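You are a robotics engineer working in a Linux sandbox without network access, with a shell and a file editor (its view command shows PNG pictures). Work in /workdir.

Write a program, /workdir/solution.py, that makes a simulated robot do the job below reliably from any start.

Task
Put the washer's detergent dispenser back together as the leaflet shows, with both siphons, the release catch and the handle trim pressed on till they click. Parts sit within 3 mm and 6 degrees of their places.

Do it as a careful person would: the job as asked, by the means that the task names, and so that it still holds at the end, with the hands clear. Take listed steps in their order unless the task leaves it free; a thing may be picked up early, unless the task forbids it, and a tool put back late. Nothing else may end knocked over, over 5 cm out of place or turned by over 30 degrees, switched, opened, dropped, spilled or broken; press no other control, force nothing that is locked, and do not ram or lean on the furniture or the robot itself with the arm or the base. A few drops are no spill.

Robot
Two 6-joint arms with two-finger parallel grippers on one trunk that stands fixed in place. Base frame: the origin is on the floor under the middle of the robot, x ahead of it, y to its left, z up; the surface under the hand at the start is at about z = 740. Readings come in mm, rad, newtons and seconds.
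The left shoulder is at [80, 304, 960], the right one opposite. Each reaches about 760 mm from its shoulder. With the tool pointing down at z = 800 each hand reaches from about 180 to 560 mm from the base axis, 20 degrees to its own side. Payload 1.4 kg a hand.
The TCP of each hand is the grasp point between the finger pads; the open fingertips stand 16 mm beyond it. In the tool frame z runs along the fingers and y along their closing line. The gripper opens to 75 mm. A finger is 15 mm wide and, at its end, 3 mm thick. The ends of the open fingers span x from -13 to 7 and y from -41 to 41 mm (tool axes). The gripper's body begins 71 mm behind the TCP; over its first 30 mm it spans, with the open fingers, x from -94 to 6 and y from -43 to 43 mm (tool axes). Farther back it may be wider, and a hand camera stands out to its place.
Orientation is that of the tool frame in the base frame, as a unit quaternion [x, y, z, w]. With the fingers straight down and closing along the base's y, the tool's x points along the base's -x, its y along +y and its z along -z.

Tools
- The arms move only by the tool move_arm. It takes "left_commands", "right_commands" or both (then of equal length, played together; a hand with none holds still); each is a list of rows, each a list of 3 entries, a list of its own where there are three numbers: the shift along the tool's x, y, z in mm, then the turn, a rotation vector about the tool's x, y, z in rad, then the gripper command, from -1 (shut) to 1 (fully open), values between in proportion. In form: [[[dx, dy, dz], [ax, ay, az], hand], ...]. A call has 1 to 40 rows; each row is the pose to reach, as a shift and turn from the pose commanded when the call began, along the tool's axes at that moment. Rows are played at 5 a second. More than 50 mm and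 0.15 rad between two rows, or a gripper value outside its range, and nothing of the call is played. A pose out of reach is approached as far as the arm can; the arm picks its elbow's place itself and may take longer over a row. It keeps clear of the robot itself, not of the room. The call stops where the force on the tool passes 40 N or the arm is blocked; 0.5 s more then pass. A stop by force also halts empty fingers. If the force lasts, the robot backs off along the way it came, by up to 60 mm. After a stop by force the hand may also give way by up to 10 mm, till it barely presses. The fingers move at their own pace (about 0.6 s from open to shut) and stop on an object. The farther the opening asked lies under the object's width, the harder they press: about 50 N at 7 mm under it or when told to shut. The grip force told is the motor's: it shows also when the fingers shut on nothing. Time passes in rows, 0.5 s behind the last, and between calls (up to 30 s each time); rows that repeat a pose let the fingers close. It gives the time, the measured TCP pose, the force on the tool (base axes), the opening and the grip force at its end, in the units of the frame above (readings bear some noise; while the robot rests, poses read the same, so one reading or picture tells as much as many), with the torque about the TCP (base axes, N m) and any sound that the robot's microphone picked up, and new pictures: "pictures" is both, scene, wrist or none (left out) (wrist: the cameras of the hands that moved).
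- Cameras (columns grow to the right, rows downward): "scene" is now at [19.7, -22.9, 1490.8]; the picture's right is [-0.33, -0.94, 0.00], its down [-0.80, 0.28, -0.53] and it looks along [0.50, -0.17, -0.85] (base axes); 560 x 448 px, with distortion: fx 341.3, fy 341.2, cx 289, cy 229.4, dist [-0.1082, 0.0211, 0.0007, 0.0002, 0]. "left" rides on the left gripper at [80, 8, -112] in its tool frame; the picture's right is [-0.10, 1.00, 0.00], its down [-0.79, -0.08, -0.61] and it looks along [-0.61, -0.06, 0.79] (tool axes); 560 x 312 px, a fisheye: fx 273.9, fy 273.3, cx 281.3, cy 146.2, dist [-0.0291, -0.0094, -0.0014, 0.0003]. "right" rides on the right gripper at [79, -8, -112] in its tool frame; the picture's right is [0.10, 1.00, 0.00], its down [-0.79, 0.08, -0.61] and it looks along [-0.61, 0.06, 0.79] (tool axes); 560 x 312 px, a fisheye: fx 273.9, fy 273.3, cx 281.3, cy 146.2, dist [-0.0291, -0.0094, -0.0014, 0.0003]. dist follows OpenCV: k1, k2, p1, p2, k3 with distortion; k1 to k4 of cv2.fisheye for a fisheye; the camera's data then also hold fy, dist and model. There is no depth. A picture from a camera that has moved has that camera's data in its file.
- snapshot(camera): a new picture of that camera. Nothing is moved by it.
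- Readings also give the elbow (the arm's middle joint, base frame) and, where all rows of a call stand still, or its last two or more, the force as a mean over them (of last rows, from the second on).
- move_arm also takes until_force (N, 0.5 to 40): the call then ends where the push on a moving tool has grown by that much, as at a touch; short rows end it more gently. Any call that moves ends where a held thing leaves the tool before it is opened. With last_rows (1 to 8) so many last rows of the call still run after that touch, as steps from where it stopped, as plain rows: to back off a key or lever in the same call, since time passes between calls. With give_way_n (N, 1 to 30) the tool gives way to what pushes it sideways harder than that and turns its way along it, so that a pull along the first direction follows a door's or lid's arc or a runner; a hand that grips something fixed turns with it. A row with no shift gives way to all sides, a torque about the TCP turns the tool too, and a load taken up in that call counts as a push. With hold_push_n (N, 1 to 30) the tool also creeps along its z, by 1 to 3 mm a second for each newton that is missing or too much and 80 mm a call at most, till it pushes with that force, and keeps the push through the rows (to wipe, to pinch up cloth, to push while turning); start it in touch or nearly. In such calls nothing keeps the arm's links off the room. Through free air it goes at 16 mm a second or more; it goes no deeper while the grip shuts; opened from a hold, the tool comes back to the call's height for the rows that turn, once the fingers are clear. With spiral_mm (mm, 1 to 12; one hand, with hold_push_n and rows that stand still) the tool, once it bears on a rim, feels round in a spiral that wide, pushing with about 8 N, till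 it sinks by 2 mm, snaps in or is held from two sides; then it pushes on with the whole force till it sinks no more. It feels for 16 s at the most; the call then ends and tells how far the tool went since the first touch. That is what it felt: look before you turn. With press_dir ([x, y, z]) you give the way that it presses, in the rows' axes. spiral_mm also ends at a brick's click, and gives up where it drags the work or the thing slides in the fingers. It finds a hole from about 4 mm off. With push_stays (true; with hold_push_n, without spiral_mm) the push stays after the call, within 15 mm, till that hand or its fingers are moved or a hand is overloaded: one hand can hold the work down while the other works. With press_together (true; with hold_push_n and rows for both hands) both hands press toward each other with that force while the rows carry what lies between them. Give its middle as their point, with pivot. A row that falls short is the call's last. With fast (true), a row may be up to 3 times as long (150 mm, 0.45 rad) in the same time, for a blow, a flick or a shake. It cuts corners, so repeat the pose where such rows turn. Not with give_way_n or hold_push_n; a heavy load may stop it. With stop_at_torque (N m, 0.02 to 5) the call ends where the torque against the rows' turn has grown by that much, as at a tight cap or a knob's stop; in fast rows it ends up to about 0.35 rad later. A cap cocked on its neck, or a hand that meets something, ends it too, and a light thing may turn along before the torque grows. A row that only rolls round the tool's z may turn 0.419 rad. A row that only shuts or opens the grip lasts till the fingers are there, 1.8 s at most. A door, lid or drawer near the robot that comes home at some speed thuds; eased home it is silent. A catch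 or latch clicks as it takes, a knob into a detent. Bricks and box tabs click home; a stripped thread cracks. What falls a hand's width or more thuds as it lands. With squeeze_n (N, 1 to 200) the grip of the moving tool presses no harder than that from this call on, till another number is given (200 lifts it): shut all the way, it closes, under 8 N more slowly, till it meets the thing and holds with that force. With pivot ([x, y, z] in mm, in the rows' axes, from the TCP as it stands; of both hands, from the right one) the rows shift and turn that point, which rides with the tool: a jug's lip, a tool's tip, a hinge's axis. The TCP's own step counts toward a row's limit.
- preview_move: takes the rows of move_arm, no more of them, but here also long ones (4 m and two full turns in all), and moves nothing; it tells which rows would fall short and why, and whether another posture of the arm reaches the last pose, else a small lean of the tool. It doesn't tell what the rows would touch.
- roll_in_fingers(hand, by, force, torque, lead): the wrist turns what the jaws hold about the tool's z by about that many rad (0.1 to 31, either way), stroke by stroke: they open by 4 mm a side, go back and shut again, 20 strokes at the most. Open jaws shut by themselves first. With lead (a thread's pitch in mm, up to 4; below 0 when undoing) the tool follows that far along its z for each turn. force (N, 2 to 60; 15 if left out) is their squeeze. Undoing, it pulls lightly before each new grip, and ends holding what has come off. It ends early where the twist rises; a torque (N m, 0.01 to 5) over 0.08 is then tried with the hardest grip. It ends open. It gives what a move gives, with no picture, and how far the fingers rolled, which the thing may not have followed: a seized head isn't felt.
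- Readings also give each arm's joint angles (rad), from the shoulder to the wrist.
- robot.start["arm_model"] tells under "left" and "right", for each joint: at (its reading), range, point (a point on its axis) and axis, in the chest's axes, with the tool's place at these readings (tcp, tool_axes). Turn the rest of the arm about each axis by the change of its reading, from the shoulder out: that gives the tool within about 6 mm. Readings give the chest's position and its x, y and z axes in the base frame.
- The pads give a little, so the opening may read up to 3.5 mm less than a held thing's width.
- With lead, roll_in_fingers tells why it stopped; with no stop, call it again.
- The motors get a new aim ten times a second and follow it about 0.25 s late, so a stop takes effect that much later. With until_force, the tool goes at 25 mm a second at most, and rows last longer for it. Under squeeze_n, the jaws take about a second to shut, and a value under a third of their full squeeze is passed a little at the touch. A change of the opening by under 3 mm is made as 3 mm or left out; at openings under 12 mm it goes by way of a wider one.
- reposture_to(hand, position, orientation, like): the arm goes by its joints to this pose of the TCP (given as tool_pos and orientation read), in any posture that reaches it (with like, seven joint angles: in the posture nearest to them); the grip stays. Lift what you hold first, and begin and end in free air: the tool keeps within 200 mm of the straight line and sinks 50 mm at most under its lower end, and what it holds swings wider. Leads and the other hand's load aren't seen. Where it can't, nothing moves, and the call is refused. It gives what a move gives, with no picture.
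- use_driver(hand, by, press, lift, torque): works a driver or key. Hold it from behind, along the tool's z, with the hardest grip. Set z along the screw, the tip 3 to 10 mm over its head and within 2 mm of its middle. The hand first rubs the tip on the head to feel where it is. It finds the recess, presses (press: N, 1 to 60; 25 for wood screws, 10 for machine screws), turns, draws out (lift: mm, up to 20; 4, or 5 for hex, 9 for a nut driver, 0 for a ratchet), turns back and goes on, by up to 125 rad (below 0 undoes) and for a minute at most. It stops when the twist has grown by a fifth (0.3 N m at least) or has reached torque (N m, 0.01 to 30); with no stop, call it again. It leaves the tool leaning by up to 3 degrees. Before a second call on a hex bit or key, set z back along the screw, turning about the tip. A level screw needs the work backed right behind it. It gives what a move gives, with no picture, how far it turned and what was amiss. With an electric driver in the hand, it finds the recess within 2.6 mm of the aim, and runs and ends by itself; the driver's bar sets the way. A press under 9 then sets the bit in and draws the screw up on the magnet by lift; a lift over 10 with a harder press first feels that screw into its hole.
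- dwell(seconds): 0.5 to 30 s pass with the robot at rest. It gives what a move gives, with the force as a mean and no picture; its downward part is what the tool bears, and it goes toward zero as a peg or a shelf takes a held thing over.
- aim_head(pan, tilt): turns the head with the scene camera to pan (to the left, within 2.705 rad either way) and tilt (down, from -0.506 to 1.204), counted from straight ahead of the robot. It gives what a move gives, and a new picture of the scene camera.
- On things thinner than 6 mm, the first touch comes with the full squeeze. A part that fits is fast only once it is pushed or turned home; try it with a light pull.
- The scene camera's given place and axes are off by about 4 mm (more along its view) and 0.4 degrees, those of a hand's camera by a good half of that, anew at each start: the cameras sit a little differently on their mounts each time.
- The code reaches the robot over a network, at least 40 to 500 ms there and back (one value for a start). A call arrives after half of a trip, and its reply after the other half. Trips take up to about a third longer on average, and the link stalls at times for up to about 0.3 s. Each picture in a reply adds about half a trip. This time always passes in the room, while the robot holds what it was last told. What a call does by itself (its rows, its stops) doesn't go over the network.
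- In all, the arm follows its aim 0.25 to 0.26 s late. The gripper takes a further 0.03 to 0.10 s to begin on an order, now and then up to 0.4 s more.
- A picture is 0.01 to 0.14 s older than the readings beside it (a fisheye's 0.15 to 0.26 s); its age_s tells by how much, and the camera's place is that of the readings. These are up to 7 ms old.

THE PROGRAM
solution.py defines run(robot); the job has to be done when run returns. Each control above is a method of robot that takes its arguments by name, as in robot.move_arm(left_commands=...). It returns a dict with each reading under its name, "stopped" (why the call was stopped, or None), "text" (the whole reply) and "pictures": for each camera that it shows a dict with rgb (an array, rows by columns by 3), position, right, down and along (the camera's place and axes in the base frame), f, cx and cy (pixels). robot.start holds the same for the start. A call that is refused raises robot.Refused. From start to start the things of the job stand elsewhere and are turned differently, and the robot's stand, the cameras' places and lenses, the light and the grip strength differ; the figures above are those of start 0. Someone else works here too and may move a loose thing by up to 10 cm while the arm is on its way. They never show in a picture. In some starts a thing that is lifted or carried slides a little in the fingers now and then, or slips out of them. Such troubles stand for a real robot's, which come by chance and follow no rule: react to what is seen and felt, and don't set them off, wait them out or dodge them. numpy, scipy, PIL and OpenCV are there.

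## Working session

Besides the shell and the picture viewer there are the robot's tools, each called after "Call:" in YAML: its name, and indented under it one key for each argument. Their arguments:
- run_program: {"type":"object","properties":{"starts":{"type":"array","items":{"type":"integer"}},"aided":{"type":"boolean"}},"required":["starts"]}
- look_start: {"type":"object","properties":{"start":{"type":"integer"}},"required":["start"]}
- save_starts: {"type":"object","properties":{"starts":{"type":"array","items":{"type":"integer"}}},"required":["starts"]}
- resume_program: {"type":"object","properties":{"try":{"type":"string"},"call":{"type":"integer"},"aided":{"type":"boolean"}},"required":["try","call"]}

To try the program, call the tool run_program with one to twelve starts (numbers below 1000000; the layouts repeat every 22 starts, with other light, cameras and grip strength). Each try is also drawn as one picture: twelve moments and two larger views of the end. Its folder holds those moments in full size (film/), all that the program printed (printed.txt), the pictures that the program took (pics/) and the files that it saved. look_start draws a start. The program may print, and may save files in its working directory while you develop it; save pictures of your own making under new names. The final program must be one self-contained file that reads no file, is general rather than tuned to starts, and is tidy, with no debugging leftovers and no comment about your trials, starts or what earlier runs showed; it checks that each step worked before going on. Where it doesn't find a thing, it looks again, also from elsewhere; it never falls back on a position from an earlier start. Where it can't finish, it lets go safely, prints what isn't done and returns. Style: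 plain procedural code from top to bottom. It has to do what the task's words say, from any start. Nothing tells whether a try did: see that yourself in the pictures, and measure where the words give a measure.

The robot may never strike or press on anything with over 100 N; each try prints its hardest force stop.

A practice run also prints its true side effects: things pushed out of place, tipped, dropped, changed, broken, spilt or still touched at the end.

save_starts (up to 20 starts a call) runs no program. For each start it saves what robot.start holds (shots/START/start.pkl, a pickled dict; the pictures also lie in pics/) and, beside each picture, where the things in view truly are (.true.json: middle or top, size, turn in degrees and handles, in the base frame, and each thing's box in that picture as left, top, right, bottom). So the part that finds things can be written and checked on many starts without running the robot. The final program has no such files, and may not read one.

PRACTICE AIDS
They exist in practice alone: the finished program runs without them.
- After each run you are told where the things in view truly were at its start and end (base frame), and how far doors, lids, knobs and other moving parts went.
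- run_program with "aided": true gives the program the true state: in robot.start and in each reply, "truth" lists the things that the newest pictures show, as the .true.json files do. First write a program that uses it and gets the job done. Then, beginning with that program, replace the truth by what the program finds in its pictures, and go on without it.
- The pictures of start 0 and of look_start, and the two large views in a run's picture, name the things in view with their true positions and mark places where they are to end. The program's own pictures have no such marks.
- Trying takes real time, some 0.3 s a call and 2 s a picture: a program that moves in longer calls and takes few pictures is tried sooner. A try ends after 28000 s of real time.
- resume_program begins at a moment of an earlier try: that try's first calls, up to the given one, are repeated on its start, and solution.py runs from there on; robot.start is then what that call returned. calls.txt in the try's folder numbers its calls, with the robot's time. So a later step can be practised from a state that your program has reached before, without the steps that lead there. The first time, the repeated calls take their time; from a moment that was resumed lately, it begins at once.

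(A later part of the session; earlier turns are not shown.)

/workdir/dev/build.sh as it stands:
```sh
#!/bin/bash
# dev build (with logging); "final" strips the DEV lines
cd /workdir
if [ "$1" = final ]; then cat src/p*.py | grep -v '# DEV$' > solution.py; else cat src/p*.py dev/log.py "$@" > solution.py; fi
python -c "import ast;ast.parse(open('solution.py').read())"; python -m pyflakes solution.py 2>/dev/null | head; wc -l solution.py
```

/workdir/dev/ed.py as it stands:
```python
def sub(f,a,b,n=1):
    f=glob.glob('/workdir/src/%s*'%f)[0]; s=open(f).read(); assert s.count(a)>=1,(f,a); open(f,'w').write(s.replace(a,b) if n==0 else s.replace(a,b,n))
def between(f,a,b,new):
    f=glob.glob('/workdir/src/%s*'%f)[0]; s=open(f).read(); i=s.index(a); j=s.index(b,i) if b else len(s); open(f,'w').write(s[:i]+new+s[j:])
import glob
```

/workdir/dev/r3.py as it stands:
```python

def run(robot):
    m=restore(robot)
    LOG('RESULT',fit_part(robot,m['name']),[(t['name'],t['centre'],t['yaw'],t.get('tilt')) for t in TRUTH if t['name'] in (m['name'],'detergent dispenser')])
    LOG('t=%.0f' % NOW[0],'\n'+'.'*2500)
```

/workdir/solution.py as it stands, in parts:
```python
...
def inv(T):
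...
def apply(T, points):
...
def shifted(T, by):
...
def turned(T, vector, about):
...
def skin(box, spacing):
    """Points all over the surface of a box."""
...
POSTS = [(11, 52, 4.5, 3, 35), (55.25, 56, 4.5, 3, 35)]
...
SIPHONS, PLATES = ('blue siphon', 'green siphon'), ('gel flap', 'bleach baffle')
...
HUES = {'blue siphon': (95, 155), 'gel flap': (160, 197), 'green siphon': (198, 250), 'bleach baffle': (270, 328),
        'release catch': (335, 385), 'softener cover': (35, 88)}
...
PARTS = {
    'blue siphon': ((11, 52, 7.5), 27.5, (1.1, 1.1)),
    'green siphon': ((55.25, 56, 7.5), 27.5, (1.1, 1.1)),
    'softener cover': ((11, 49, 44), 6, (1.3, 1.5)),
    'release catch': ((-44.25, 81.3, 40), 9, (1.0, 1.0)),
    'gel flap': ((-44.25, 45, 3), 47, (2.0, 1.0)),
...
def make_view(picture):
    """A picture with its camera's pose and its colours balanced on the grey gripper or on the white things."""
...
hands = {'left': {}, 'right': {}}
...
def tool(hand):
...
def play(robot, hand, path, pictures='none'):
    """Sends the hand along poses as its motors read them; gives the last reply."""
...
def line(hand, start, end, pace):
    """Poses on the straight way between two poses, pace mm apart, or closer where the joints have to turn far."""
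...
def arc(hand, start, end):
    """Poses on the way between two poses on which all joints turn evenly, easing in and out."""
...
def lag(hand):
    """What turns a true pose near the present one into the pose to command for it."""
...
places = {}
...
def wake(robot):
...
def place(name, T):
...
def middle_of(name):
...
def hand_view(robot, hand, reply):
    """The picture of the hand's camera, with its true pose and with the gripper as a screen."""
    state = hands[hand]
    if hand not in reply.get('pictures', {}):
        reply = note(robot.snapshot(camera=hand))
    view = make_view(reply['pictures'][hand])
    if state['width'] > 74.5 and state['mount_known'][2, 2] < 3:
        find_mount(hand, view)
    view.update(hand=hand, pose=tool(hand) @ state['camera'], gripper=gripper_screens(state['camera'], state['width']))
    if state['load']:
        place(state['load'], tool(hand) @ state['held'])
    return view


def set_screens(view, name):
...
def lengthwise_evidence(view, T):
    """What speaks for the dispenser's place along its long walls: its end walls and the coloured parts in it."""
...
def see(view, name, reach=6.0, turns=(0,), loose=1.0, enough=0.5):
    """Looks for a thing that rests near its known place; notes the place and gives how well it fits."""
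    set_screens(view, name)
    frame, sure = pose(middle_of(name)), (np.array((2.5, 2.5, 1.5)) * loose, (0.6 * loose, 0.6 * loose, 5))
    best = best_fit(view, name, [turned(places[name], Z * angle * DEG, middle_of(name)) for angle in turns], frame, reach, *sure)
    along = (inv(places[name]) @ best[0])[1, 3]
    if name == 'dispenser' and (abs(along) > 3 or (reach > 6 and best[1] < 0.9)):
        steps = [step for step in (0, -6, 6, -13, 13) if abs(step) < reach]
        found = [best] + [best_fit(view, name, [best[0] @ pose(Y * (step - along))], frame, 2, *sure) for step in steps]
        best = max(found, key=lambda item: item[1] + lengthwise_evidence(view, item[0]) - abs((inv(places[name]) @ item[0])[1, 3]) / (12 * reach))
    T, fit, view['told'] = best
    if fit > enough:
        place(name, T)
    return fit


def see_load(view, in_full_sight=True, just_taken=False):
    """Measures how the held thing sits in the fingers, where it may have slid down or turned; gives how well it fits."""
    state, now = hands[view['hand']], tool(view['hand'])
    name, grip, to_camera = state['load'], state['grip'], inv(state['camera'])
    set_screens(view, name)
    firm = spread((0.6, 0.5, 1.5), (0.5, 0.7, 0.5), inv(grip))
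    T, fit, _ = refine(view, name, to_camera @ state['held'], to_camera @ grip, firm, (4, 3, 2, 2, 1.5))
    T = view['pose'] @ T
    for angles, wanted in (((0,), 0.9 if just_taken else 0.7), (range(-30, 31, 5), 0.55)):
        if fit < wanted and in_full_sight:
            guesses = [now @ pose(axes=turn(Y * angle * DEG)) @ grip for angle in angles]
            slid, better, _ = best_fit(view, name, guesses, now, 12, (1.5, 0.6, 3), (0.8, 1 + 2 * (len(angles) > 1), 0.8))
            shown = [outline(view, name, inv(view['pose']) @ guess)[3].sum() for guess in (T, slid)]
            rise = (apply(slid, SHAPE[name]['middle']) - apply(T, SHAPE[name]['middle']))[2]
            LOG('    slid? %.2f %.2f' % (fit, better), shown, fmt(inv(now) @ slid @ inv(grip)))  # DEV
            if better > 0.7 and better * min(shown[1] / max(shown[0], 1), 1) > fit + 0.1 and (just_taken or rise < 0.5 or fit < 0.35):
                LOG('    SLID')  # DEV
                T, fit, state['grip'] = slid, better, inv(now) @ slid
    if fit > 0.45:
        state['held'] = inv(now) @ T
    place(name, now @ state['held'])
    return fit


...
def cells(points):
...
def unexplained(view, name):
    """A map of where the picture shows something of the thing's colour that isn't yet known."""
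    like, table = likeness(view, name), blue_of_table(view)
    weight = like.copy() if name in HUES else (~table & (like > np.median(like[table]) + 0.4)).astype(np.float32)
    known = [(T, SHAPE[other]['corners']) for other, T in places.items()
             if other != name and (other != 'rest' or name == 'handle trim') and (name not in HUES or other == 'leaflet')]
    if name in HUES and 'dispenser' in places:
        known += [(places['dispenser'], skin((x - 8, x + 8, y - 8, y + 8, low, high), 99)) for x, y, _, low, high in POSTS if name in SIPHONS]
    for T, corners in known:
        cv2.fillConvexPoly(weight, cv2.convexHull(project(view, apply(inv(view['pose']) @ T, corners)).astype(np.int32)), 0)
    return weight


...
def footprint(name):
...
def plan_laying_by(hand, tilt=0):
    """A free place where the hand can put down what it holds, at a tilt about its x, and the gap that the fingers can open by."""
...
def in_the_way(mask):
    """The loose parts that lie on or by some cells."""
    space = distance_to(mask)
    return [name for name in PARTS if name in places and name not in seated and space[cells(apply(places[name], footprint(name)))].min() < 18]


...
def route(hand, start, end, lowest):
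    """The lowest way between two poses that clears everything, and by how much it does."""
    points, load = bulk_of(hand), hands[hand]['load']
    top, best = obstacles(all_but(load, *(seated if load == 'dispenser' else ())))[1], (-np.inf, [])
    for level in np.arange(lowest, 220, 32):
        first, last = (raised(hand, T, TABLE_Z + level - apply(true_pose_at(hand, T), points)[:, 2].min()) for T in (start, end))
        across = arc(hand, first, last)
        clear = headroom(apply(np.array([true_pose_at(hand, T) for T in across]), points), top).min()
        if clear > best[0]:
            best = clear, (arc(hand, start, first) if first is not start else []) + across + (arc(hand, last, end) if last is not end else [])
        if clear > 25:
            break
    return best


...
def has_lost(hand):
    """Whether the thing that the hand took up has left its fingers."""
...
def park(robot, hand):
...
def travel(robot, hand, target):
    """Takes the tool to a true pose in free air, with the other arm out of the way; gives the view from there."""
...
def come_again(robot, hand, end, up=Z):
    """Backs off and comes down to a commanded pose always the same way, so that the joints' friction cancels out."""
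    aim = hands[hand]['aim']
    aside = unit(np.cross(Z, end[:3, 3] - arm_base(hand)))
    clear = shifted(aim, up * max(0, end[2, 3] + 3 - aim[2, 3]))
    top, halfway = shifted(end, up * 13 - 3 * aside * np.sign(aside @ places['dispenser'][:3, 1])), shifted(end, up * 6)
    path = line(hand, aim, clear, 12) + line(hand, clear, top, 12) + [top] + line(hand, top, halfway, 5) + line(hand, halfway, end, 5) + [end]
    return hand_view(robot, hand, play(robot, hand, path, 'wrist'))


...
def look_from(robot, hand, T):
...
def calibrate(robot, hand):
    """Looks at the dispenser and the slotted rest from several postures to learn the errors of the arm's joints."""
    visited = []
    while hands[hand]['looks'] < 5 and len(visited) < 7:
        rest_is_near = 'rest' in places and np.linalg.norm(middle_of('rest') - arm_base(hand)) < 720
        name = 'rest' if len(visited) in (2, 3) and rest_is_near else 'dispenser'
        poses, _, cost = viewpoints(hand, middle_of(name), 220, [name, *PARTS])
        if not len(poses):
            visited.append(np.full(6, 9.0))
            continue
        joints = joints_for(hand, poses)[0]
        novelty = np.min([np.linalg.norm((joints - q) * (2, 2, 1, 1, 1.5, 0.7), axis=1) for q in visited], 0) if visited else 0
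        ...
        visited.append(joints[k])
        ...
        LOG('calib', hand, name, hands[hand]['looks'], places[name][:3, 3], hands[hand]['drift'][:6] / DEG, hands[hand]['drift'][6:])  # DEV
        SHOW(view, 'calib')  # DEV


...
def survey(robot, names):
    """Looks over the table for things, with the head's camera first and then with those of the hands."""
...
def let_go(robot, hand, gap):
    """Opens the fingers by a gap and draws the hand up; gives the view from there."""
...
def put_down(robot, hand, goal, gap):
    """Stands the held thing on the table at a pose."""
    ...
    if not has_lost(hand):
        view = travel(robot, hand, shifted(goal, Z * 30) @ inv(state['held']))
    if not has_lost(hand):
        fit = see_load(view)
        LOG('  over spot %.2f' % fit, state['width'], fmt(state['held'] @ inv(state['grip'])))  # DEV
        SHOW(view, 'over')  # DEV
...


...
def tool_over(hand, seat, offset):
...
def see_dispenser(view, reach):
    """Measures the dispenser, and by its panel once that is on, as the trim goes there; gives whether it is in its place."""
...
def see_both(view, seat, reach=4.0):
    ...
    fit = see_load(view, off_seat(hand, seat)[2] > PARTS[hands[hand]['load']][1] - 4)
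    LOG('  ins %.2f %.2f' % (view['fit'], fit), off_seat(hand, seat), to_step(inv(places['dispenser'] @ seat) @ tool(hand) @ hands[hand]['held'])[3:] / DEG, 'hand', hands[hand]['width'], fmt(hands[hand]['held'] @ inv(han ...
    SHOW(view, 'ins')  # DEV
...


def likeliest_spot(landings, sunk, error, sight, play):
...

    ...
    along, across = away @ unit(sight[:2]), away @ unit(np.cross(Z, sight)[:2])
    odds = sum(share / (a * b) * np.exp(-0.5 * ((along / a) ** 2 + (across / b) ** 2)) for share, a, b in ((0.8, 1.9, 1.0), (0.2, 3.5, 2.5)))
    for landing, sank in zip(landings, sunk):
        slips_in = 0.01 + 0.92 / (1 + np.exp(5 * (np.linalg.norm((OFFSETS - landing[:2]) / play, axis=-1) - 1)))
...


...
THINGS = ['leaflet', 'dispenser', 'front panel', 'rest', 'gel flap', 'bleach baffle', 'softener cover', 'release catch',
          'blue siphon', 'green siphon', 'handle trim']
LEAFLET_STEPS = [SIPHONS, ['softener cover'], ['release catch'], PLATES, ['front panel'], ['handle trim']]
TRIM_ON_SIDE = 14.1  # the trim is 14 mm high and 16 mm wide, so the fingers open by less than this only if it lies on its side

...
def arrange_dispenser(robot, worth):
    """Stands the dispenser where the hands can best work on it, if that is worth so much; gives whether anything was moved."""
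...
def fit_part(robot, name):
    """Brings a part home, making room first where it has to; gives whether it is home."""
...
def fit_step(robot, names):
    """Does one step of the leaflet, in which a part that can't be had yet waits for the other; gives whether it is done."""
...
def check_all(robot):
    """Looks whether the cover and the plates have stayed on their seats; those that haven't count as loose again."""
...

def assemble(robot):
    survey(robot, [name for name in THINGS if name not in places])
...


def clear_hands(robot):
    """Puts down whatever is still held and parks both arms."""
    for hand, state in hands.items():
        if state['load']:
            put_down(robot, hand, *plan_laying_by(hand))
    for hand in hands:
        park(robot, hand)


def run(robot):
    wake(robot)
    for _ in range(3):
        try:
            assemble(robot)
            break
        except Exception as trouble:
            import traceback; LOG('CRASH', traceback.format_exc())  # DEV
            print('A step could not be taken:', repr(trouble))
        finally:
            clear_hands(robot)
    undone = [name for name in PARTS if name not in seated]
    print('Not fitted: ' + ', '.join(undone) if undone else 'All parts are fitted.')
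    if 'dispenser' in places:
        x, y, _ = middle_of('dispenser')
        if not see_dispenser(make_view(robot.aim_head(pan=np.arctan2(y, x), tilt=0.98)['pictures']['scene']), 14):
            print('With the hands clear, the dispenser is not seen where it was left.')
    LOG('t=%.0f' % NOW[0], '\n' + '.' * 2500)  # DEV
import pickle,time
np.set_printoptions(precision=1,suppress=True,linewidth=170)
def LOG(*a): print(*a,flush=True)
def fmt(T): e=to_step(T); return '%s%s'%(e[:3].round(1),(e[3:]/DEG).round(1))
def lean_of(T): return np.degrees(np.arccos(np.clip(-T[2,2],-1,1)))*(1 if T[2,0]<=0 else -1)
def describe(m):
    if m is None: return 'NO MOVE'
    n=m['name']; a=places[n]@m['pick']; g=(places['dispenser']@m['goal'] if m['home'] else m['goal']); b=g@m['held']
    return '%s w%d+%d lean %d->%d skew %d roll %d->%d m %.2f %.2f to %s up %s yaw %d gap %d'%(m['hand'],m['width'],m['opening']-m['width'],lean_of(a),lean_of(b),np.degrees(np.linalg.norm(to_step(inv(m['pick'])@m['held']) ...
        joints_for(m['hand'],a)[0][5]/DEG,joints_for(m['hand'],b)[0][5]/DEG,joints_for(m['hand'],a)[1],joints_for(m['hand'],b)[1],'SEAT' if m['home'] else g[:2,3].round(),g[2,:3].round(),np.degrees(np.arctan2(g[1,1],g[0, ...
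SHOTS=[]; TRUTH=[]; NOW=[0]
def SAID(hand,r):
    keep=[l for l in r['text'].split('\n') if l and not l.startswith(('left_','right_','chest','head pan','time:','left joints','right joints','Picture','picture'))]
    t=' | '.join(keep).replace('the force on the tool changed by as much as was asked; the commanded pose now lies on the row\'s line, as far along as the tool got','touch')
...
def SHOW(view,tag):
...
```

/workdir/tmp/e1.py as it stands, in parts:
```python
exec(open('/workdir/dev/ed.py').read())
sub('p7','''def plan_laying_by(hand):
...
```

```bash
cd /workdir; grep -E 'ROLL|WRONG|shut|inspect|plan|RESULT|PUT BACK|SEATED|down|>>|Trace|Error' runs/036_start293/printed.txt | cut -c1-190 | head -70; python dev/resume.py 034_start293 166 dev/r3.py
```

```text
inspect handle trim right 0.68 [ 600.6 -284.7  747.3] [-0. -0.  1.]
#0 plan handle trim 4.6 right w16+21 lean 14->10 skew 9 roll 45->-87 m 0.40 0.53 to SEAT up [ 0. -0.  1.] yaw -149 gap 9
#5   shut 13.3 [ 0.1 -0.  -0.1][-0.  0.  0.]
#6 ROLL 13.2 [0.8 0.3 0.2 0.5 1.2 2.2 4.5 5.5 4.  2.4]
WRONG WAY
#7   down [ 0.1  3.5 -3. ][-0.9  0.2  0.4]
#8 inspect handle trim right 0.92 [ 554.7 -402.2  747. ] [-0. -0.  1.]
#9 plan handle trim 3.4 right w16+24 lean 0->-1 skew 0 roll -93->81 m 0.38 0.64 to SEAT up [-0.  0.  1.] yaw 30 gap 9
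#14   shut 15.4 [-1.7 -0.  -2.8][-0. -0.  0.]
PUT BACK handle trim
#84   down [1.7 1.2 2.8][ 0.2 -0.5  0.1]
#85 inspect handle trim right 0.97 [ 338.8 -402.6  747.1] [0. 0. 1.]
#86 plan handle trim 2.7 right w16+24 lean 0->0 skew 0 roll 36->-80 m 0.91 0.65 to SEAT up [-0. -0.  1.] yaw -150 gap 9
#91   shut 14.9 [-1.2  0.  -0.9][ 0. -0. -0.]
PUT BACK handle trim
#144   down [-1.1 -0.3  0.6][-0.1  0.4  0.1]
#145 inspect handle trim right 0.95 [ 337.9 -404.3  747.1] [ 0. -0.  1.]
#146 plan handle trim 3.6 right w16+24 lean 0->0 skew 0 roll 37->-80 m 0.91 0.65 to SEAT up [0. 0. 1.] yaw 29 gap 9
#150   shut 14.9 [ 0.8 -0.  -0.3][-0.  0.  0.]
#151 ROLL 14.9 [3.6 3.  2.4 1.4 1.3 1.4 1.2 2.5 2.  1.1]
#152   down [ 2.6  3.4 -4. ][-1.3 -0.2  0.4]
#153 inspect handle trim right 0.68 [ 465.  -316.2  747.1] [0. 0. 1.]
#154 plan handle trim 2.9 right w16+24 lean 0->0 skew 0 roll 54->-80 m 0.80 0.65 to SEAT up [0. 0. 1.] yaw 29 gap 9
#159   shut 13.0 [ 0.7  0.  -0. ][ 0. -0.  0.]
#160 ROLL 13.0 [1.  9.6 2.1 9.6 1.4 0.4 0.4 0.3 0.4 1.4]
#161   down [-1.1  4.3 -5.5][-1.4 -0.3  0.5]
#162 inspect handle trim right 0.88 [ 466.2 -317.   747. ] [ 0. -0.  1.]
#163 plan handle trim 2.9 right w16+24 lean 0->0 skew 0 roll 53->-80 m 0.79 0.65 to SEAT up [0. 0. 1.] yaw 29 gap 9
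#168   shut 14.9 [ 0.7 -0.   0.8][-0.   0.2 -0. ]
   >> heard: snap [-1.5 -1.4 12.5] t=1948
#186 SEATED handle trim clicked True t=1953
RESULT True [('detergent dispenser', [399.0, -79.0, 767.0], -61.0, 1), ('handle trim', [306.0, -129.0, 814.0], 119.0, 2)]
2217 solution.py
/workdir/runs/034_start293 (0.0, '339 1013.4 s move_arm')
```

Call:
resume_program:
  try: "034_start293"
  call: 339
  aided: true

```text
start 293: the program ran to its end; ended at 1134 s after 41 calls; force stops 0; side effects: none; picture: runs/037_start293/film.png
truly, at the start (base frame, mm): detergent dispenser middle [580.0, 100.0, 768.0], turned -90.0 degrees; gel flap middle [535.0, 427.0, 779.0], turned -104.0 degrees; bleach baffle middle [512.0, 329.0, 779.0], turned -104.0 degrees; softener cover middle [607.0, -80.0, 753.0], turned -105.0 degrees; front panel middle [344.0, 288.0, 776.0], turned 71.0 degrees; blue siphon middle [380.0, 10.0, 749.0], turned 17.0 degrees; green siphon middle [364.0, 78.0, 749.0], turned -30.0 degrees; release catch middle [409.0, 139.0, 751.0], turned -176.0 degrees; handle trim middle [669.0, -241.0, 747.0], turned -66.0 degrees; slotted rest middle [562.0, 369.0, 750.0], turned -104.0 degrees; drying mat middle [570.0, 100.0, 741.0], turned -90.0 degrees
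truly, at the end (base frame, mm): detergent dispenser middle [399.0, -80.0, 767.0], turned -61.0 degrees; gel flap middle [416.0, -19.0, 779.0], turned -61.0 degrees; bleach baffle middle [436.0, -122.0, 778.0], turned 119.0 degrees; softener cover middle [445.0, -66.0, 799.0], turned -61.0 degrees; front panel middle [344.0, 288.0, 776.0], turned 71.0 degrees; green siphon middle [474.0, -101.0, 767.0], turned -91.0 degrees; release catch middle [447.0, -2.0, 794.0], turned 120.0 degrees; handle trim middle [669.0, -241.0, 747.0], turned -66.0 degrees; drying mat middle [570.0, 100.0, 741.0], turned -90.0 degrees; leaflet middle [818.0, 93.0, 873.0], turned -91.0 degrees
.....................................................................................................................................................................................................................................................................................................................................................................................................................................................................................................................................................................................................................................................................................................................................................................................................................................................................................................................................................................................................................................................................................................................................................................................................................................................................................................................................................................................................................................................................................................................................................................................................................................................................................................................................................................................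..............................................................................................................................................................................................................................................................................................................................................................................................................................................................................................................................................................................................................................................................................................................................................................................................................
```

```bash
cd /workdir; grep -E 'ROLL|WRONG|shut|inspect|plan|RESULT|PUT BACK|SEATED|down|>>|Trace|Error' runs/037_start293/printed.txt | cut -c1-190 | head -70
```

```text
inspect bleach baffle left 0.18 [494.6 232.8 764.9] [ 1.  0. -0.]
#0 inspect bleach baffle left 0.00 [517.4 302.6 779. ] [-0.  0.  1.]
#2 inspect bleach baffle left 0.93 [468.4 185.1 760.5] [ 1.  0. -0.]
#3 plan bleach baffle 4.7 left w4+24 lean -29->59 skew 0 roll 66->-99 m 0.53 0.33 to [295.  45.] up [0. 0. 1.] yaw 149 gap 24
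#6   shut 3.0 [-1.  -0.  -0.3][-0.  -0.1 -0. ]
#8   down [-4.4  0.5  1.4][-0.1  0.9 -0.1]
#9 inspect bleach baffle left 0.90 [297.1  48.4 773.6] [-0. -0.  1.]
#10 plan bleach baffle 0.1 right w4+24 lean 0->0 skew 0 roll -5->-88 m 0.53 0.52 to SEAT up [-0. -0.  1.] yaw -150 gap 9
#13   shut 3.1 [-1.9  0.  -1.7][ 0.   0.1 -0. ]
#21 SEATED bleach baffle clicked False t=1134
RESULT True [('detergent dispenser', [399.0, -80.0, 767.0], -61.0, 1), ('bleach baffle', [436.0, -122.0, 778.0], 119.0, 1)]
```

```bash
cd /workdir && dev/build.sh final; python -m pyflakes solution.py; python - <<'E'
import ast
src=open('/workdir/solution.py').read(); t=ast.parse(src)
# dead stores: assignments whose value is never read before being overwritten or function end (rough)
for f in [n for n in t.body if isinstance(n,ast.FunctionDef)]:
    names=[n for n in ast.walk(f) if isinstance(n,ast.Name)]
    for n in names:
        if isinstance(n.ctx,ast.Store) and n.id!='_':
            later=[m for m in names if m.id==n.id and isinstance(m.ctx,ast.Load) and (m.lineno>n.lineno or m.lineno==n.lineno)]
            if not later: print(f.name,n.lineno,n.id,'|',src.split('\n')[n.lineno-1].strip()[:110])
    args=[a.arg for a in f.args.args]
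    for a in args:
        if not any(m.id==a for m in names): print('unused arg',f.name,a)
defs=[n.name for n in t.body if isinstance(n,ast.FunctionDef)]+[x.id for n in t.body if isinstance(n,ast.Assign) for y in n.targets for x in ast.walk(y) if isinstance(x,ast.Name)]
loads={n.id for n in ast.walk(t) if isinstance(n,ast.Name) and isinstance(n.ctx,ast.Load)}
print('unused:',[d for d in defs if d not in loads])
print('long lines',[(i+1,len(l)) for i,l in enumerate(src.split('\n')) if len(l)>140])
E
grep -n '#' solution.py | grep -v -- '-----' | cut -c1-200
```

```text
2130 solution.py
outline 388 z | for z in np.arange(low + 2, high - 1.9, shape['spacing'] * 0.7)])
see_room 1068 best | best, places[name] = fit + 0.1 * (fit < 0.6), T
postures 1138 lean | for lean in leans for side in sides for roll in rolls])
postures 1138 side | for lean in leans for side in sides for roll in rolls])
postures 1138 roll | for lean in leans for side in sides for roll in rolls])
failures 1193 hand | for hand, axes in attempts.get((step, name), ()))
failures 1193 axes | for hand, axes in attempts.get((step, name), ()))
plan_part 1352 best | best, move = cost, move_of(name, picking, hand, grasp, poses[at], gap[at, grasp], False)
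plan_dragging 1395 best | best, plan = cost, (hand, inv(start) @ touch, way)
plan_dispenser 1422 yaw | for yaw in np.arange(18) * np.pi / 9])
go_to 1498 clear | clear, path = min(there[0], back[0]), there[1] + back[1]
calibrate 1577 view | view = look_from(robot, hand, poses[k])
pick 1727 fit | fit = see_load(view, just_taken=True)
drag 1747 view | view = step_to(robot, hand, shifted(within_reach(hand, places[name] @ touch), Z * height), 7)
put_down 1784 view | view = let_go(robot, hand, gap)
put_down 1773 fit | fit = see_load(view)
see_both 1840 fit | fit = see_load(view, off_seat(hand, seat)[2] > PARTS[hands[hand]['load']][1] - 4)
seek 1881 view | view = come_again(robot, hand, trim @ tool_over(hand, seat, (*spot, max(level, entry) + 5)))
seek 1879 tries | level, tries = max(top, entry - 2 - len(landings)), 0
press 1894 aside | aside += 0.5 * (felt + sway) * (1, 1, 0)
press_on_top 1944 view | view = come_again(robot, hand, lag(hand) @ target)
sits_home 1974 cost | cost += 2 * (sight @ sight[k] > 0.85)
sits_home 1975 view | view = look_from(robot, hand, poses[k])
square_up 1988 view | view = let_go(robot, hand, gap)
square_up 1986 view | view = come_again(robot, hand, lag(hand) @ tool_over(hand, seat, Z * height))
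unused: ['run']
long lines [(752, 146), (940, 142), (1413, 142), (1472, 142), (1531, 142), (1851, 141)]
76:JOINT_STIFFNESS = np.array([80, 105, 48, 9, 9, 9]) * 1e3  # N mm per rad
188:# A finger in the tool's frame: rows of z, the x of its back and its thickness. Its front is at x = 7.
225:# The ways a thing can rest: the direction in its own frame that then points up, first as it is usually found.
234:# The parts in the leaflet's order: their seat in the dispenser, how far above it they meet their guide,
235:# and how far off in x and y they still slip into that guide.
248:# Where the fingers can hold a thing: the point between their pads, their closing line, the width there, and a cost.
263:# By how many degrees the fingers may meet a loose thing askew: about the vertical, and about the thing's length.
271:BLOOM = 0.4  # pixels by which glare and blur may widen or narrow an outline all round
272:SHRINK = 0.6  # mm by which gloss and rounded edges may make a thing look smaller or larger
651:# The filter's state: the drift of each arm and the pose of each landmark.
1092:LEAST_STEEP = -0.3  # how far down the fingers have to point at least
1094:attempts = {}  # for the steps 'take' and 'seat' on a thing: the hand and its axes in each attempt since the last that worked
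1275:                # To press, the arm needs short levers, and room toward the trunk for the pose that it is then sent to.
1537:looked_along = {}  # the lines of sight that were tried on a thing since it was last moved
1617:        cost += 6 * np.clip(along - 0.2, 0, 1)  # to see on which side its hooks are
1780:        # A thin plate stays upright best when it is let go just clear of the table.
1921:        home = np.clip(level - entry, 0, 4)  # the pictures put the seat as much too low as they do the guide's top
2013:TRIM_ON_SIDE = 14.1  # the trim is 14 mm high and 16 mm wide, so the fingers open by less than this only if it lies on its side
python3.13: No module named pyflakes
```

```bash
cd /workdir && cat > tmp/e2.py <<'E'
exec(open('/workdir/dev/ed.py').read())
sub('p5',"""    if state['load']:
        place(state['load'], tool(hand) @ state['held'])
    return view
""","""    if state['load']:
        place(state['load'], tool(hand) @ state['held'])
    globals()['VIEW'] = view  # DEV
    return view
""")
sub('p5',"""    place(name, now @ state['held'])
    return fit
""","""    place(name, now @ state['held'])
    view['load fit'] = fit  # DEV
""")
sub('p5','''where it may have slid down or turned; gives how well it fits."""''','''where it may have slid down or turned."""''')
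sub('p8',"""        view = look_from(robot, hand, poses[k])
        LOG('calib'""","""        look_from(robot, hand, poses[k])
        LOG('calib'""")
sub('p8',"SHOW(view, 'calib')","SHOW(VIEW, 'calib')")
sub('p8',"""            fit = see_load(view, just_taken=True)
            LOG('  lifted %.2f' % fit,""","""            see_load(view, just_taken=True)
            LOG('  lifted %.2f' % view['load fit'],""")
sub('p8',"""        view = travel(robot, hand, shifted(goal, Z * 30) @ inv(state['held']))
    if not has_lost(hand):
        fit = see_load(view)
        LOG('  over spot %.2f' % fit,""","""        view = travel(robot, hand, shifted(goal, Z * 30) @ inv(state['held']))
    if not has_lost(hand):
        see_load(view)
        LOG('  over spot %.2f' % view['load fit'],""")
sub('p8',"""    view = let_go(robot, hand, gap)
    SHOW(view, 'put')""","""    let_go(robot, hand, gap)
    SHOW(VIEW, 'put')""")
sub('p8',"""    fit = see_load(view, off_seat""","""    see_load(view, off_seat""")
sub('p8',"""(view['fit'], fit), off_seat""","""(view['fit'], view['load fit']), off_seat""")
sub('p8',"""            view = come_again(robot, hand, lag(hand) @ tool_over(hand, seat, Z * height))
        SHOW(view, 'square')""","""            come_again(robot, hand, lag(hand) @ tool_over(hand, seat, Z * height))
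        SHOW(VIEW, 'square')""")
between('p9','def assemble(robot):',None,'''def clear_hands(robot):
    """Puts down whatever is still held and parks both arms."""
    for hand, state in hands.items():
        if state['load']:
            put_down(robot, hand, *plan_laying_by(hand))
    for hand in hands:
        park(robot, hand)


def assemble(robot):
    clear_hands(robot)
    survey(robot, [name for name in THINGS if name not in places])
    if 'dispenser' in places and not seated:
        arrange_dispenser(robot, 0)
    if all(fit_step(robot, names) for names in LEAFLET_STEPS):
        check_all(robot)
        for name in PARTS:
            fit_part(robot, name)


def report(robot):
    undone = [name for name in PARTS if name not in seated]
    print('Not fitted: ' + ', '.join(undone) if undone else 'All parts are fitted.')
    if 'dispenser' in places:
        x, y, _ = middle_of('dispenser')
        if not see_dispenser(make_view(robot.aim_head(pan=np.arctan2(y, x), tilt=0.98)['pictures']['scene']), 14):
            print('With the hands clear, the dispenser is not seen where it was left.')


def run(robot):
    wake(robot)
    for stage in (assemble, clear_hands, report):
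        for _ in range(3):
            try:
                stage(robot)
                break
            except Exception as trouble:
                import traceback; LOG('CRASH', traceback.format_exc())  # DEV
                print('A step could not be taken:', repr(trouble))
    LOG('t=%.0f' % NOW[0], '\\n' + '.' * 2500)  # DEV
''')
sub('p9',"TRIM_ON_SIDE = 14.1  # the trim is 14 mm high and 16 mm wide, so the fingers open by less than this only if it lies on its side","TRIM_ON_SIDE = 14.1  # the fingers shut farther than this only on the trim's height, not on its width")
# long lines
sub('p5',"""        best = max(found, key=lambda item: item[1] + lengthwise_evidence(view, item[0]) - abs((inv(places[name]) @ item[0])[1, 3]) / (12 * reach))
""","""        merits = [fit + lengthwise_evidence(view, T) - abs((inv(places[name]) @ T)[1, 3]) / (12 * reach) for T, fit, _ in found]
        best = found[np.argmax(merits)]
""")
sub('p6',"""    if name in HUES and 'dispenser' in places:
        known += [(places['dispenser'], skin((x - 8, x + 8, y - 8, y + 8, low, high), 99)) for x, y, _, low, high in POSTS if name in SIPHONS]
""","""    if name in SIPHONS and 'dispenser' in places:
        known += [(places['dispenser'], skin((x - 8, x + 8, y - 8, y + 8, low, high), 99)) for x, y, _, low, high in POSTS]
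""")
sub('p7',"""    return [name for name in PARTS if name in places and name not in seated and space[cells(apply(places[name], footprint(name)))].min() < 18]
""","""    loose = [name for name in PARTS if name in places and name not in seated]
    return [name for name in loose if space[cells(apply(places[name], footprint(name)))].min() < 18]
""")
sub('p8',"""            best = clear, (arc(hand, start, first) if first is not start else []) + across + (arc(hand, last, end) if last is not end else [])
""","""            rising, sinking = arc(hand, start, first) if first is not start else [], arc(hand, last, end) if last is not end else []
            best = clear, rising + across + sinking
""")
sub('p8',"""    path = line(hand, aim, clear, 12) + line(hand, clear, top, 12) + [top] + line(hand, top, halfway, 5) + line(hand, halfway, end, 5) + [end]
    return hand_view(robot, hand, play(robot, hand, path, 'wrist'))
""","""    rising = line(hand, aim, clear, 12) + line(hand, clear, top, 12) + [top]
    sinking = line(hand, top, halfway, 5) + line(hand, halfway, end, 5) + [end]
    return hand_view(robot, hand, play(robot, hand, rising + sinking, 'wrist'))
""")
sub('p8',"""    odds = sum(share / (a * b) * np.exp(-0.5 * ((along / a) ** 2 + (across / b) ** 2)) for share, a, b in ((0.8, 1.9, 1.0), (0.2, 3.5, 2.5)))
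""","""    scatters = (0.8, 1.9, 1.0), (0.2, 3.5, 2.5)
    odds = sum(share / (a * b) * np.exp(-0.5 * ((along / a) ** 2 + (across / b) ** 2)) for share, a, b in scatters)
""")
E
python tmp/e2.py && grep -n 'see_load' src/*.py | cut -c1-140; cat > dev/lint.py <<'E'
import ast,builtins,symtable,sys
src=open('/workdir/solution.py').read(); top=symtable.symtable(src,'s','exec')
known={s.get_name() for s in top.get_symbols() if s.is_assigned() or s.is_imported() or s.is_namespace()}|set(dir(builtins))
def walk(t):
    for s in t.get_symbols():
        if s.is_global() and s.is_referenced() and s.get_name() not in known: print('undefined',t.get_name(),s.get_name())
    for c in t.get_children(): walk(c)
walk(top); print('lines',src.count('\n'),'longest',max(map(len,src.split('\n'))))
E
dev/build.sh final; python dev/lint.py; cp solution.py tmp/final_v7.py; cp -r src tmp/src_v7; dev/build.sh; python dev/lint.py
```

```text
src/p5_looking.py:115:def see_load(view, in_full_sight=True, just_taken=False):
src/p8_skills.py:297:            see_load(view, just_taken=True)
src/p8_skills.py:350:        see_load(view)
src/p8_skills.py:425:    see_load(view, off_seat(hand, seat)[2] > PARTS[hands[hand]['load']][1] - 4)
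2137 solution.py
lines 2137 longest 140
2220 solution.py
undefined calibrate VIEW
undefined put_down VIEW
undefined square_up VIEW
undefined restore STATE
lines 2220 longest 259
```

Call:
run_program:
  starts: [308,311,315,317,318,319,320,324,325,326,327,329]
  aided: false

```text
start 308: the program ran to its end; ended at 984 s after 356 calls; force stops 0; side effects: none; picture: runs/038_start308/film.png
truly, at the start (base frame, mm): detergent dispenser middle [550.0, -244.0, 768.0], turned -140.0 degrees; gel flap middle [689.0, 73.0, 779.0], turned -95.0 degrees; bleach baffle middle [679.0, -26.0, 779.0], turned -95.0 degrees; softener cover middle [267.0, -254.0, 753.0], turned -50.0 degrees; front panel middle [414.0, -39.0, 776.0], turned -84.0 degrees; blue siphon middle [322.0, -203.0, 749.0], turned -49.0 degrees; green siphon middle [482.0, -485.0, 749.0], turned 57.0 degrees; release catch middle [352.0, -275.0, 751.0], turned -170.0 degrees; handle trim middle [371.0, -366.0, 747.0], turned 52.0 degrees; drying mat middle [543.0, -237.0, 741.0], turned -140.0 degrees
truly, at the end (base frame, mm): detergent dispenser middle [491.0, -241.0, 768.0], turned 19.0 degrees; gel flap middle [434.0, -212.0, 779.0], turned -161.0 degrees; bleach baffle middle [539.0, -211.0, 779.0], turned 20.0 degrees; softener cover middle [484.0, -191.0, 800.0], turned 19.0 degrees; front panel middle [523.0, -333.0, 781.0], turned 19.0 degrees; green siphon middle [524.0, -169.0, 768.0], turned -41.0 degrees; release catch middle [422.0, -179.0, 794.0], turned -160.0 degrees; handle trim middle [526.0, -339.0, 818.0], turned 19.0 degrees
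................................................................................................................................................................................................................................................................................................................................................................................................................................................................................................................................................................................................................................................................................................................................................................................................................................................................................................................................................................................................................................................................................................................................................................................................................................................................................................................................................................................................................................................................................................................................................................................................................................................................................................................................................................................................................................................................................................................................................................................................................................................................................................................................................................................................................................................................................................................................................................................................................................................................................................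...................................................................................................

start 311: the program ran to its end; ended at 1171 s after 392 calls; force stops 0; side effects: none; picture: runs/038_start311/film.png
truly, at the start (base frame, mm): detergent dispenser middle [607.0, -45.0, 768.0], turned -87.0 degrees; gel flap middle [485.0, 254.0, 779.0], turned -103.0 degrees; bleach baffle middle [462.0, 156.0, 779.0], turned -103.0 degrees; softener cover middle [528.0, -300.0, 753.0], turned -162.0 degrees; front panel middle [556.0, 314.0, 781.0], turned 65.0 degrees; blue siphon middle [402.0, -3.0, 749.0], turned -168.0 degrees; green siphon middle [462.0, -192.0, 749.0], turned 49.0 degrees; release catch middle [391.0, -265.0, 751.0], turned -23.0 degrees; handle trim middle [699.0, -233.0, 747.0], turned -66.0 degrees; drying mat middle [597.0, -45.0, 741.0], turned -87.0 degrees; slotted rest middle [513.0, 196.0, 750.0], turned -103.0 degrees
truly, at the end (base frame, mm): detergent dispenser middle [372.0, -45.0, 765.0], turned -162.0 degrees; gel flap middle [427.0, -74.0, 776.0], turned -163.0 degrees; bleach baffle middle [323.0, -73.0, 776.0], turned -162.0 degrees; softener cover middle [377.0, -95.0, 797.0], turned -163.0 degrees; front panel middle [341.0, 48.0, 778.0], turned -162.0 degrees; green siphon middle [336.0, -115.0, 765.0], turned 158.0 degrees; release catch middle [438.0, -108.0, 791.0], turned 19.0 degrees; handle trim middle [339.0, 55.0, 815.0], turned 18.0 degrees
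................................................................................................................................................................................................................................................................................................................................................................................................................................................................................................................................................................................................................................................................................................................................................................................................................................................................................................................................................................................................................................................................................................................................................................................................................................................................................................................................................................................................................................................................................................................................................................................................................................................................................................................................................................................................................................................................................................................................................................................................................................................................................................................................................................................................................................................................................................................................................................................................................................................................................................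...................................................................................................

start 315: the program ran to its end; ended at 1138 s after 354 calls; force stops 0; side effects: none; picture: runs/038_start315/film.png
truly, at the start (base frame, mm): detergent dispenser middle [580.0, 100.0, 768.0], turned -90.0 degrees; gel flap middle [535.0, 427.0, 779.0], turned -104.0 degrees; bleach baffle middle [512.0, 329.0, 779.0], turned -104.0 degrees; softener cover middle [607.0, -80.0, 753.0], turned -105.0 degrees; front panel middle [344.0, 288.0, 776.0], turned 71.0 degrees; blue siphon middle [380.0, 10.0, 749.0], turned 17.0 degrees; green siphon middle [364.0, 78.0, 749.0], turned -30.0 degrees; release catch middle [409.0, 139.0, 751.0], turned -176.0 degrees; handle trim middle [669.0, -241.0, 747.0], turned -66.0 degrees; drying mat middle [570.0, 100.0, 741.0], turned -90.0 degrees; slotted rest middle [562.0, 369.0, 750.0], turned -104.0 degrees
truly, at the end (base frame, mm): detergent dispenser middle [456.0, 161.0, 768.0], turned -23.0 degrees; gel flap middle [432.0, 220.0, 779.0], turned 157.0 degrees; bleach baffle middle [511.0, 151.0, 781.0], turned 158.0 degrees; softener cover middle [484.0, 202.0, 801.0], turned -23.0 degrees; front panel middle [417.0, 72.0, 780.0], turned -23.0 degrees; blue siphon middle [486.0, 205.0, 768.0], turned -71.0 degrees; green siphon middle [528.0, 192.0, 770.0], turned 76.0 degrees; release catch middle [446.0, 253.0, 794.0], turned -20.0 degrees; handle trim middle [413.0, 65.0, 816.0], turned -22.0 degrees
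................................................................................................................................................................................................................................................................................................................................................................................................................................................................................................................................................................................................................................................................................................................................................................................................................................................................................................................................................................................................................................................................................................................................................................................................................................................................................................................................................................................................................................................................................................................................................................................................................................................................................................................................................................................................................................................................................................................................................................................................................................................................................................................................................................................................................................................................................................................................................................................................................................................................................................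...................................................................................................

start 317: the program ran to its end; ended at 1075 s after 372 calls; force stops 1, the hardest at 40 N; side effects: none; picture: runs/038_start317/film.png
truly, at the start (base frame, mm): detergent dispenser middle [639.0, -108.0, 768.0], turned -88.0 degrees; gel flap middle [474.0, 176.0, 779.0], turned -79.0 degrees; bleach baffle middle [494.0, 78.0, 779.0], turned -79.0 degrees; softener cover middle [518.0, -450.0, 753.0], turned 141.0 degrees; front panel middle [646.0, 181.0, 780.0], turned -162.0 degrees; blue siphon middle [626.0, -303.0, 749.0], turned -135.0 degrees; green siphon middle [464.0, -211.0, 749.0], turned 138.0 degrees; release catch middle [375.0, -300.0, 751.0], turned -136.0 degrees; handle trim middle [422.0, -87.0, 747.0], turned -168.0 degrees; slotted rest middle [523.0, 135.0, 750.0], turned -79.0 degrees; drying mat middle [629.0, -108.0, 741.0], turned -88.0 degrees
truly, at the end (base frame, mm): detergent dispenser middle [366.0, -46.0, 765.0], turned 1.0 degrees; gel flap middle [321.0, -1.0, 776.0], turned 1.0 degrees; bleach baffle middle [421.0, -32.0, 776.0], turned 1.0 degrees; softener cover middle [376.0, 3.0, 797.0], turned -179.0 degrees; front panel middle [368.0, -143.0, 778.0], turned 1.0 degrees; green siphon middle [420.0, 12.0, 765.0], turned 167.0 degrees; release catch middle [320.0, 34.0, 791.0], turned 2.0 degrees; handle trim middle [368.0, -150.0, 815.0], turned -179.0 degrees
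................................................................................................................................................................................................................................................................................................................................................................................................................................................................................................................................................................................................................................................................................................................................................................................................................................................................................................................................................................................................................................................................................................................................................................................................................................................................................................................................................................................................................................................................................................................................................................................................................................................................................................................................................................................................................................................................................................................................................................................................................................................................................................................................................................................................................................................................................................................................................................................................................................................................................................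...................................................................................................

start 318: the program ran to its end; ended at 1000 s after 355 calls; force stops 0; side effects: none; picture: runs/038_start318/film.png
truly, at the start (base frame, mm): detergent dispenser middle [574.0, 35.0, 768.0], turned -88.0 degrees; gel flap middle [366.0, 364.0, 779.0], turned -85.0 degrees; bleach baffle middle [375.0, 264.0, 779.0], turned -85.0 degrees; softener cover middle [636.0, -295.0, 753.0], turned -39.0 degrees; front panel middle [456.0, 322.0, 782.0], turned -85.0 degrees; blue siphon middle [369.0, 13.0, 749.0], turned 77.0 degrees; green siphon middle [570.0, -105.0, 749.0], turned 170.0 degrees; release catch middle [505.0, -179.0, 751.0], turned -142.0 degrees; handle trim middle [350.0, -197.0, 747.0], turned -43.0 degrees; slotted rest middle [410.0, 318.0, 750.0], turned -85.0 degrees; drying mat middle [564.0, 34.0, 741.0], turned -88.0 degrees
truly, at the end (base frame, mm): detergent dispenser middle [368.0, -2.0, 767.0], turned -160.0 degrees; gel flap middle [425.0, -29.0, 779.0], turned 20.0 degrees; bleach baffle middle [321.0, -32.0, 777.0], turned -160.0 degrees; softener cover middle [374.0, -51.0, 799.0], turned 20.0 degrees; front panel middle [334.0, 90.0, 779.0], turned -160.0 degrees; green siphon middle [336.0, -73.0, 766.0], turned 34.0 degrees; release catch middle [437.0, -62.0, 794.0], turned 20.0 degrees; handle trim middle [331.0, 97.0, 816.0], turned 21.0 degrees; slotted rest middle [410.0, 318.0, 750.0], turned -84.0 degrees
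................................................................................................................................................................................................................................................................................................................................................................................................................................................................................................................................................................................................................................................................................................................................................................................................................................................................................................................................................................................................................................................................................................................................................................................................................................................................................................................................................................................................................................................................................................................................................................................................................................................................................................................................................................................................................................................................................................................................................................................................................................................................................................................................................................................................................................................................................................................................................................................................................................................................................................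...................................................................................................

start 319: the program ran to its end; ended at 1232 s after 386 calls; force stops 0; side effects: none; picture: runs/038_start319/film.png
truly, at the start (base frame, mm): detergent dispenser middle [616.0, 58.0, 768.0], turned -102.0 degrees; gel flap middle [501.0, 400.0, 779.0], turned -81.0 degrees; bleach baffle middle [516.0, 302.0, 779.0], turned -81.0 degrees; softener cover middle [722.0, -229.0, 753.0], turned -109.0 degrees; front panel middle [346.0, 284.0, 776.0], turned -82.0 degrees; blue siphon middle [397.0, 75.0, 749.0], turned 164.0 degrees; green siphon middle [387.0, 155.0, 749.0], turned -9.0 degrees; release catch middle [410.0, -11.0, 751.0], turned -128.0 degrees; handle trim middle [563.0, -149.0, 747.0], turned -155.0 degrees; slotted rest middle [548.0, 357.0, 750.0], turned -81.0 degrees; drying mat middle [607.0, 60.0, 741.0], turned -102.0 degrees
truly, at the end (base frame, mm): detergent dispenser middle [400.0, -81.0, 767.0], turned 160.0 degrees; gel flap middle [426.0, -138.0, 779.0], turned 160.0 degrees; bleach baffle middle [344.0, -74.0, 777.0], turned -20.0 degrees; softener cover middle [373.0, -123.0, 798.0], turned -19.0 degrees; front panel middle [432.0, 11.0, 780.0], turned 160.0 degrees; green siphon middle [329.0, -115.0, 765.0], turned 45.0 degrees; release catch middle [414.0, -172.0, 794.0], turned -20.0 degrees; handle trim middle [433.0, 18.0, 817.0], turned 160.0 degrees
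................................................................................................................................................................................................................................................................................................................................................................................................................................................................................................................................................................................................................................................................................................................................................................................................................................................................................................................................................................................................................................................................................................................................................................................................................................................................................................................................................................................................................................................................................................................................................................................................................................................................................................................................................................................................................................................................................................................................................................................................................................................................................................................................................................................................................................................................................................................................................................................................................................................................................................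...................................................................................................

start 320: the program ran to its end; ended at 948 s after 322 calls; force stops 0; side effects: none; picture: runs/038_start320/film.png
truly, at the start (base frame, mm): detergent dispenser middle [303.0, 277.0, 765.0], turned -93.0 degrees; gel flap middle [389.0, 535.0, 779.0], turned -85.0 degrees; bleach baffle middle [398.0, 435.0, 779.0], turned -85.0 degrees; softener cover middle [355.0, 57.0, 753.0], turned -82.0 degrees; front panel middle [640.0, 479.0, 776.0], turned 92.0 degrees; blue siphon middle [523.0, -9.0, 749.0], turned 84.0 degrees; green siphon middle [504.0, 90.0, 749.0], turned -23.0 degrees; release catch middle [314.0, 156.0, 751.0], turned 56.0 degrees; handle trim middle [606.0, -16.0, 747.0], turned -144.0 degrees; slotted rest middle [433.0, 489.0, 750.0], turned -85.0 degrees; drying mat middle [520.0, 250.0, 741.0], turned -90.0 degrees
truly, at the end (base frame, mm): detergent dispenser middle [461.0, 248.0, 768.0], turned -180.0 degrees; gel flap middle [506.0, 203.0, 779.0], turned -180.0 degrees; bleach baffle middle [406.0, 235.0, 779.0], turned -180.0 degrees; softener cover middle [450.0, 198.0, 800.0], turned 0.0 degrees; front panel middle [460.0, 345.0, 781.0], turned -180.0 degrees; green siphon middle [406.0, 191.0, 768.0], turned 46.0 degrees; release catch middle [506.0, 167.0, 794.0], turned -179.0 degrees; handle trim middle [460.0, 352.0, 818.0], turned 1.0 degrees; slotted rest middle [433.0, 489.0, 750.0], turned -84.0 degrees
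................................................................................................................................................................................................................................................................................................................................................................................................................................................................................................................................................................................................................................................................................................................................................................................................................................................................................................................................................................................................................................................................................................................................................................................................................................................................................................................................................................................................................................................................................................................................................................................................................................................................................................................................................................................................................................................................................................................................................................................................................................................................................................................................................................................................................................................................................................................................................................................................................................................................................................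...................................................................................................

start 324: the program ran to its end; ended at 1038 s after 325 calls; force stops 0; side effects: none; picture: runs/038_start324/film.png
truly, at the start (base frame, mm): detergent dispenser middle [587.0, -48.0, 768.0], turned -92.0 degrees; gel flap middle [511.0, 278.0, 779.0], turned -85.0 degrees; bleach baffle middle [519.0, 178.0, 779.0], turned -85.0 degrees; softener cover middle [349.0, -266.0, 753.0], turned 167.0 degrees; front panel middle [375.0, 274.0, 776.0], turned 136.0 degrees; blue siphon middle [367.0, -89.0, 749.0], turned 138.0 degrees; green siphon middle [557.0, -394.0, 749.0], turned 3.0 degrees; release catch middle [470.0, -325.0, 751.0], turned -53.0 degrees; handle trim middle [374.0, 9.0, 747.0], turned -111.0 degrees; slotted rest middle [555.0, 231.0, 750.0], turned -85.0 degrees; drying mat middle [577.0, -48.0, 741.0], turned -92.0 degrees
truly, at the end (base frame, mm): detergent dispenser middle [370.0, -3.0, 767.0], turned -160.0 degrees; gel flap middle [426.0, -30.0, 779.0], turned 20.0 degrees; bleach baffle middle [321.0, -33.0, 779.0], turned -161.0 degrees; softener cover middle [375.0, -52.0, 800.0], turned -160.0 degrees; front panel middle [335.0, 89.0, 778.0], turned -160.0 degrees; green siphon middle [337.0, -75.0, 768.0], turned 176.0 degrees; release catch middle [439.0, -63.0, 795.0], turned 21.0 degrees; handle trim middle [333.0, 96.0, 814.0], turned 20.0 degrees
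................................................................................................................................................................................................................................................................................................................................................................................................................................................................................................................................................................................................................................................................................................................................................................................................................................................................................................................................................................................................................................................................................................................................................................................................................................................................................................................................................................................................................................................................................................................................................................................................................................................................................................................................................................................................................................................................................................................................................................................................................................................................................................................................................................................................................................................................................................................................................................................................................................................................................................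...................................................................................................

start 325: the program ran to its end; ended at 1366 s after 452 calls; force stops 0; side effects: none; picture: runs/038_start325/film.png
truly, at the start (base frame, mm): detergent dispenser middle [622.0, -127.0, 768.0], turned -135.0 degrees; gel flap middle [763.0, 135.0, 779.0], turned -133.0 degrees; bleach baffle middle [695.0, 61.0, 779.0], turned -133.0 degrees; softener cover middle [279.0, -374.0, 753.0], turned -45.0 degrees; front panel middle [552.0, 166.0, 776.0], turned 8.0 degrees; blue siphon middle [519.0, -378.0, 749.0], turned 135.0 degrees; green siphon middle [494.0, -279.0, 749.0], turned 87.0 degrees; release catch middle [283.0, -290.0, 751.0], turned -31.0 degrees; handle trim middle [424.0, 6.0, 747.0], turned 13.0 degrees; drying mat middle [615.0, -120.0, 741.0], turned -135.0 degrees
truly, at the end (base frame, mm): detergent dispenser middle [400.0, -168.0, 767.0], turned -160.0 degrees; gel flap middle [457.0, -195.0, 779.0], turned -160.0 degrees; bleach baffle middle [352.0, -198.0, 777.0], turned 20.0 degrees; softener cover middle [405.0, -217.0, 798.0], turned 20.0 degrees; front panel middle [367.0, -76.0, 780.0], turned -160.0 degrees; blue siphon middle [408.0, -220.0, 766.0], turned -162.0 degrees; green siphon middle [367.0, -239.0, 765.0], turned 123.0 degrees; release catch middle [469.0, -229.0, 793.0], turned 23.0 degrees; handle trim middle [364.0, -69.0, 816.0], turned 20.0 degrees
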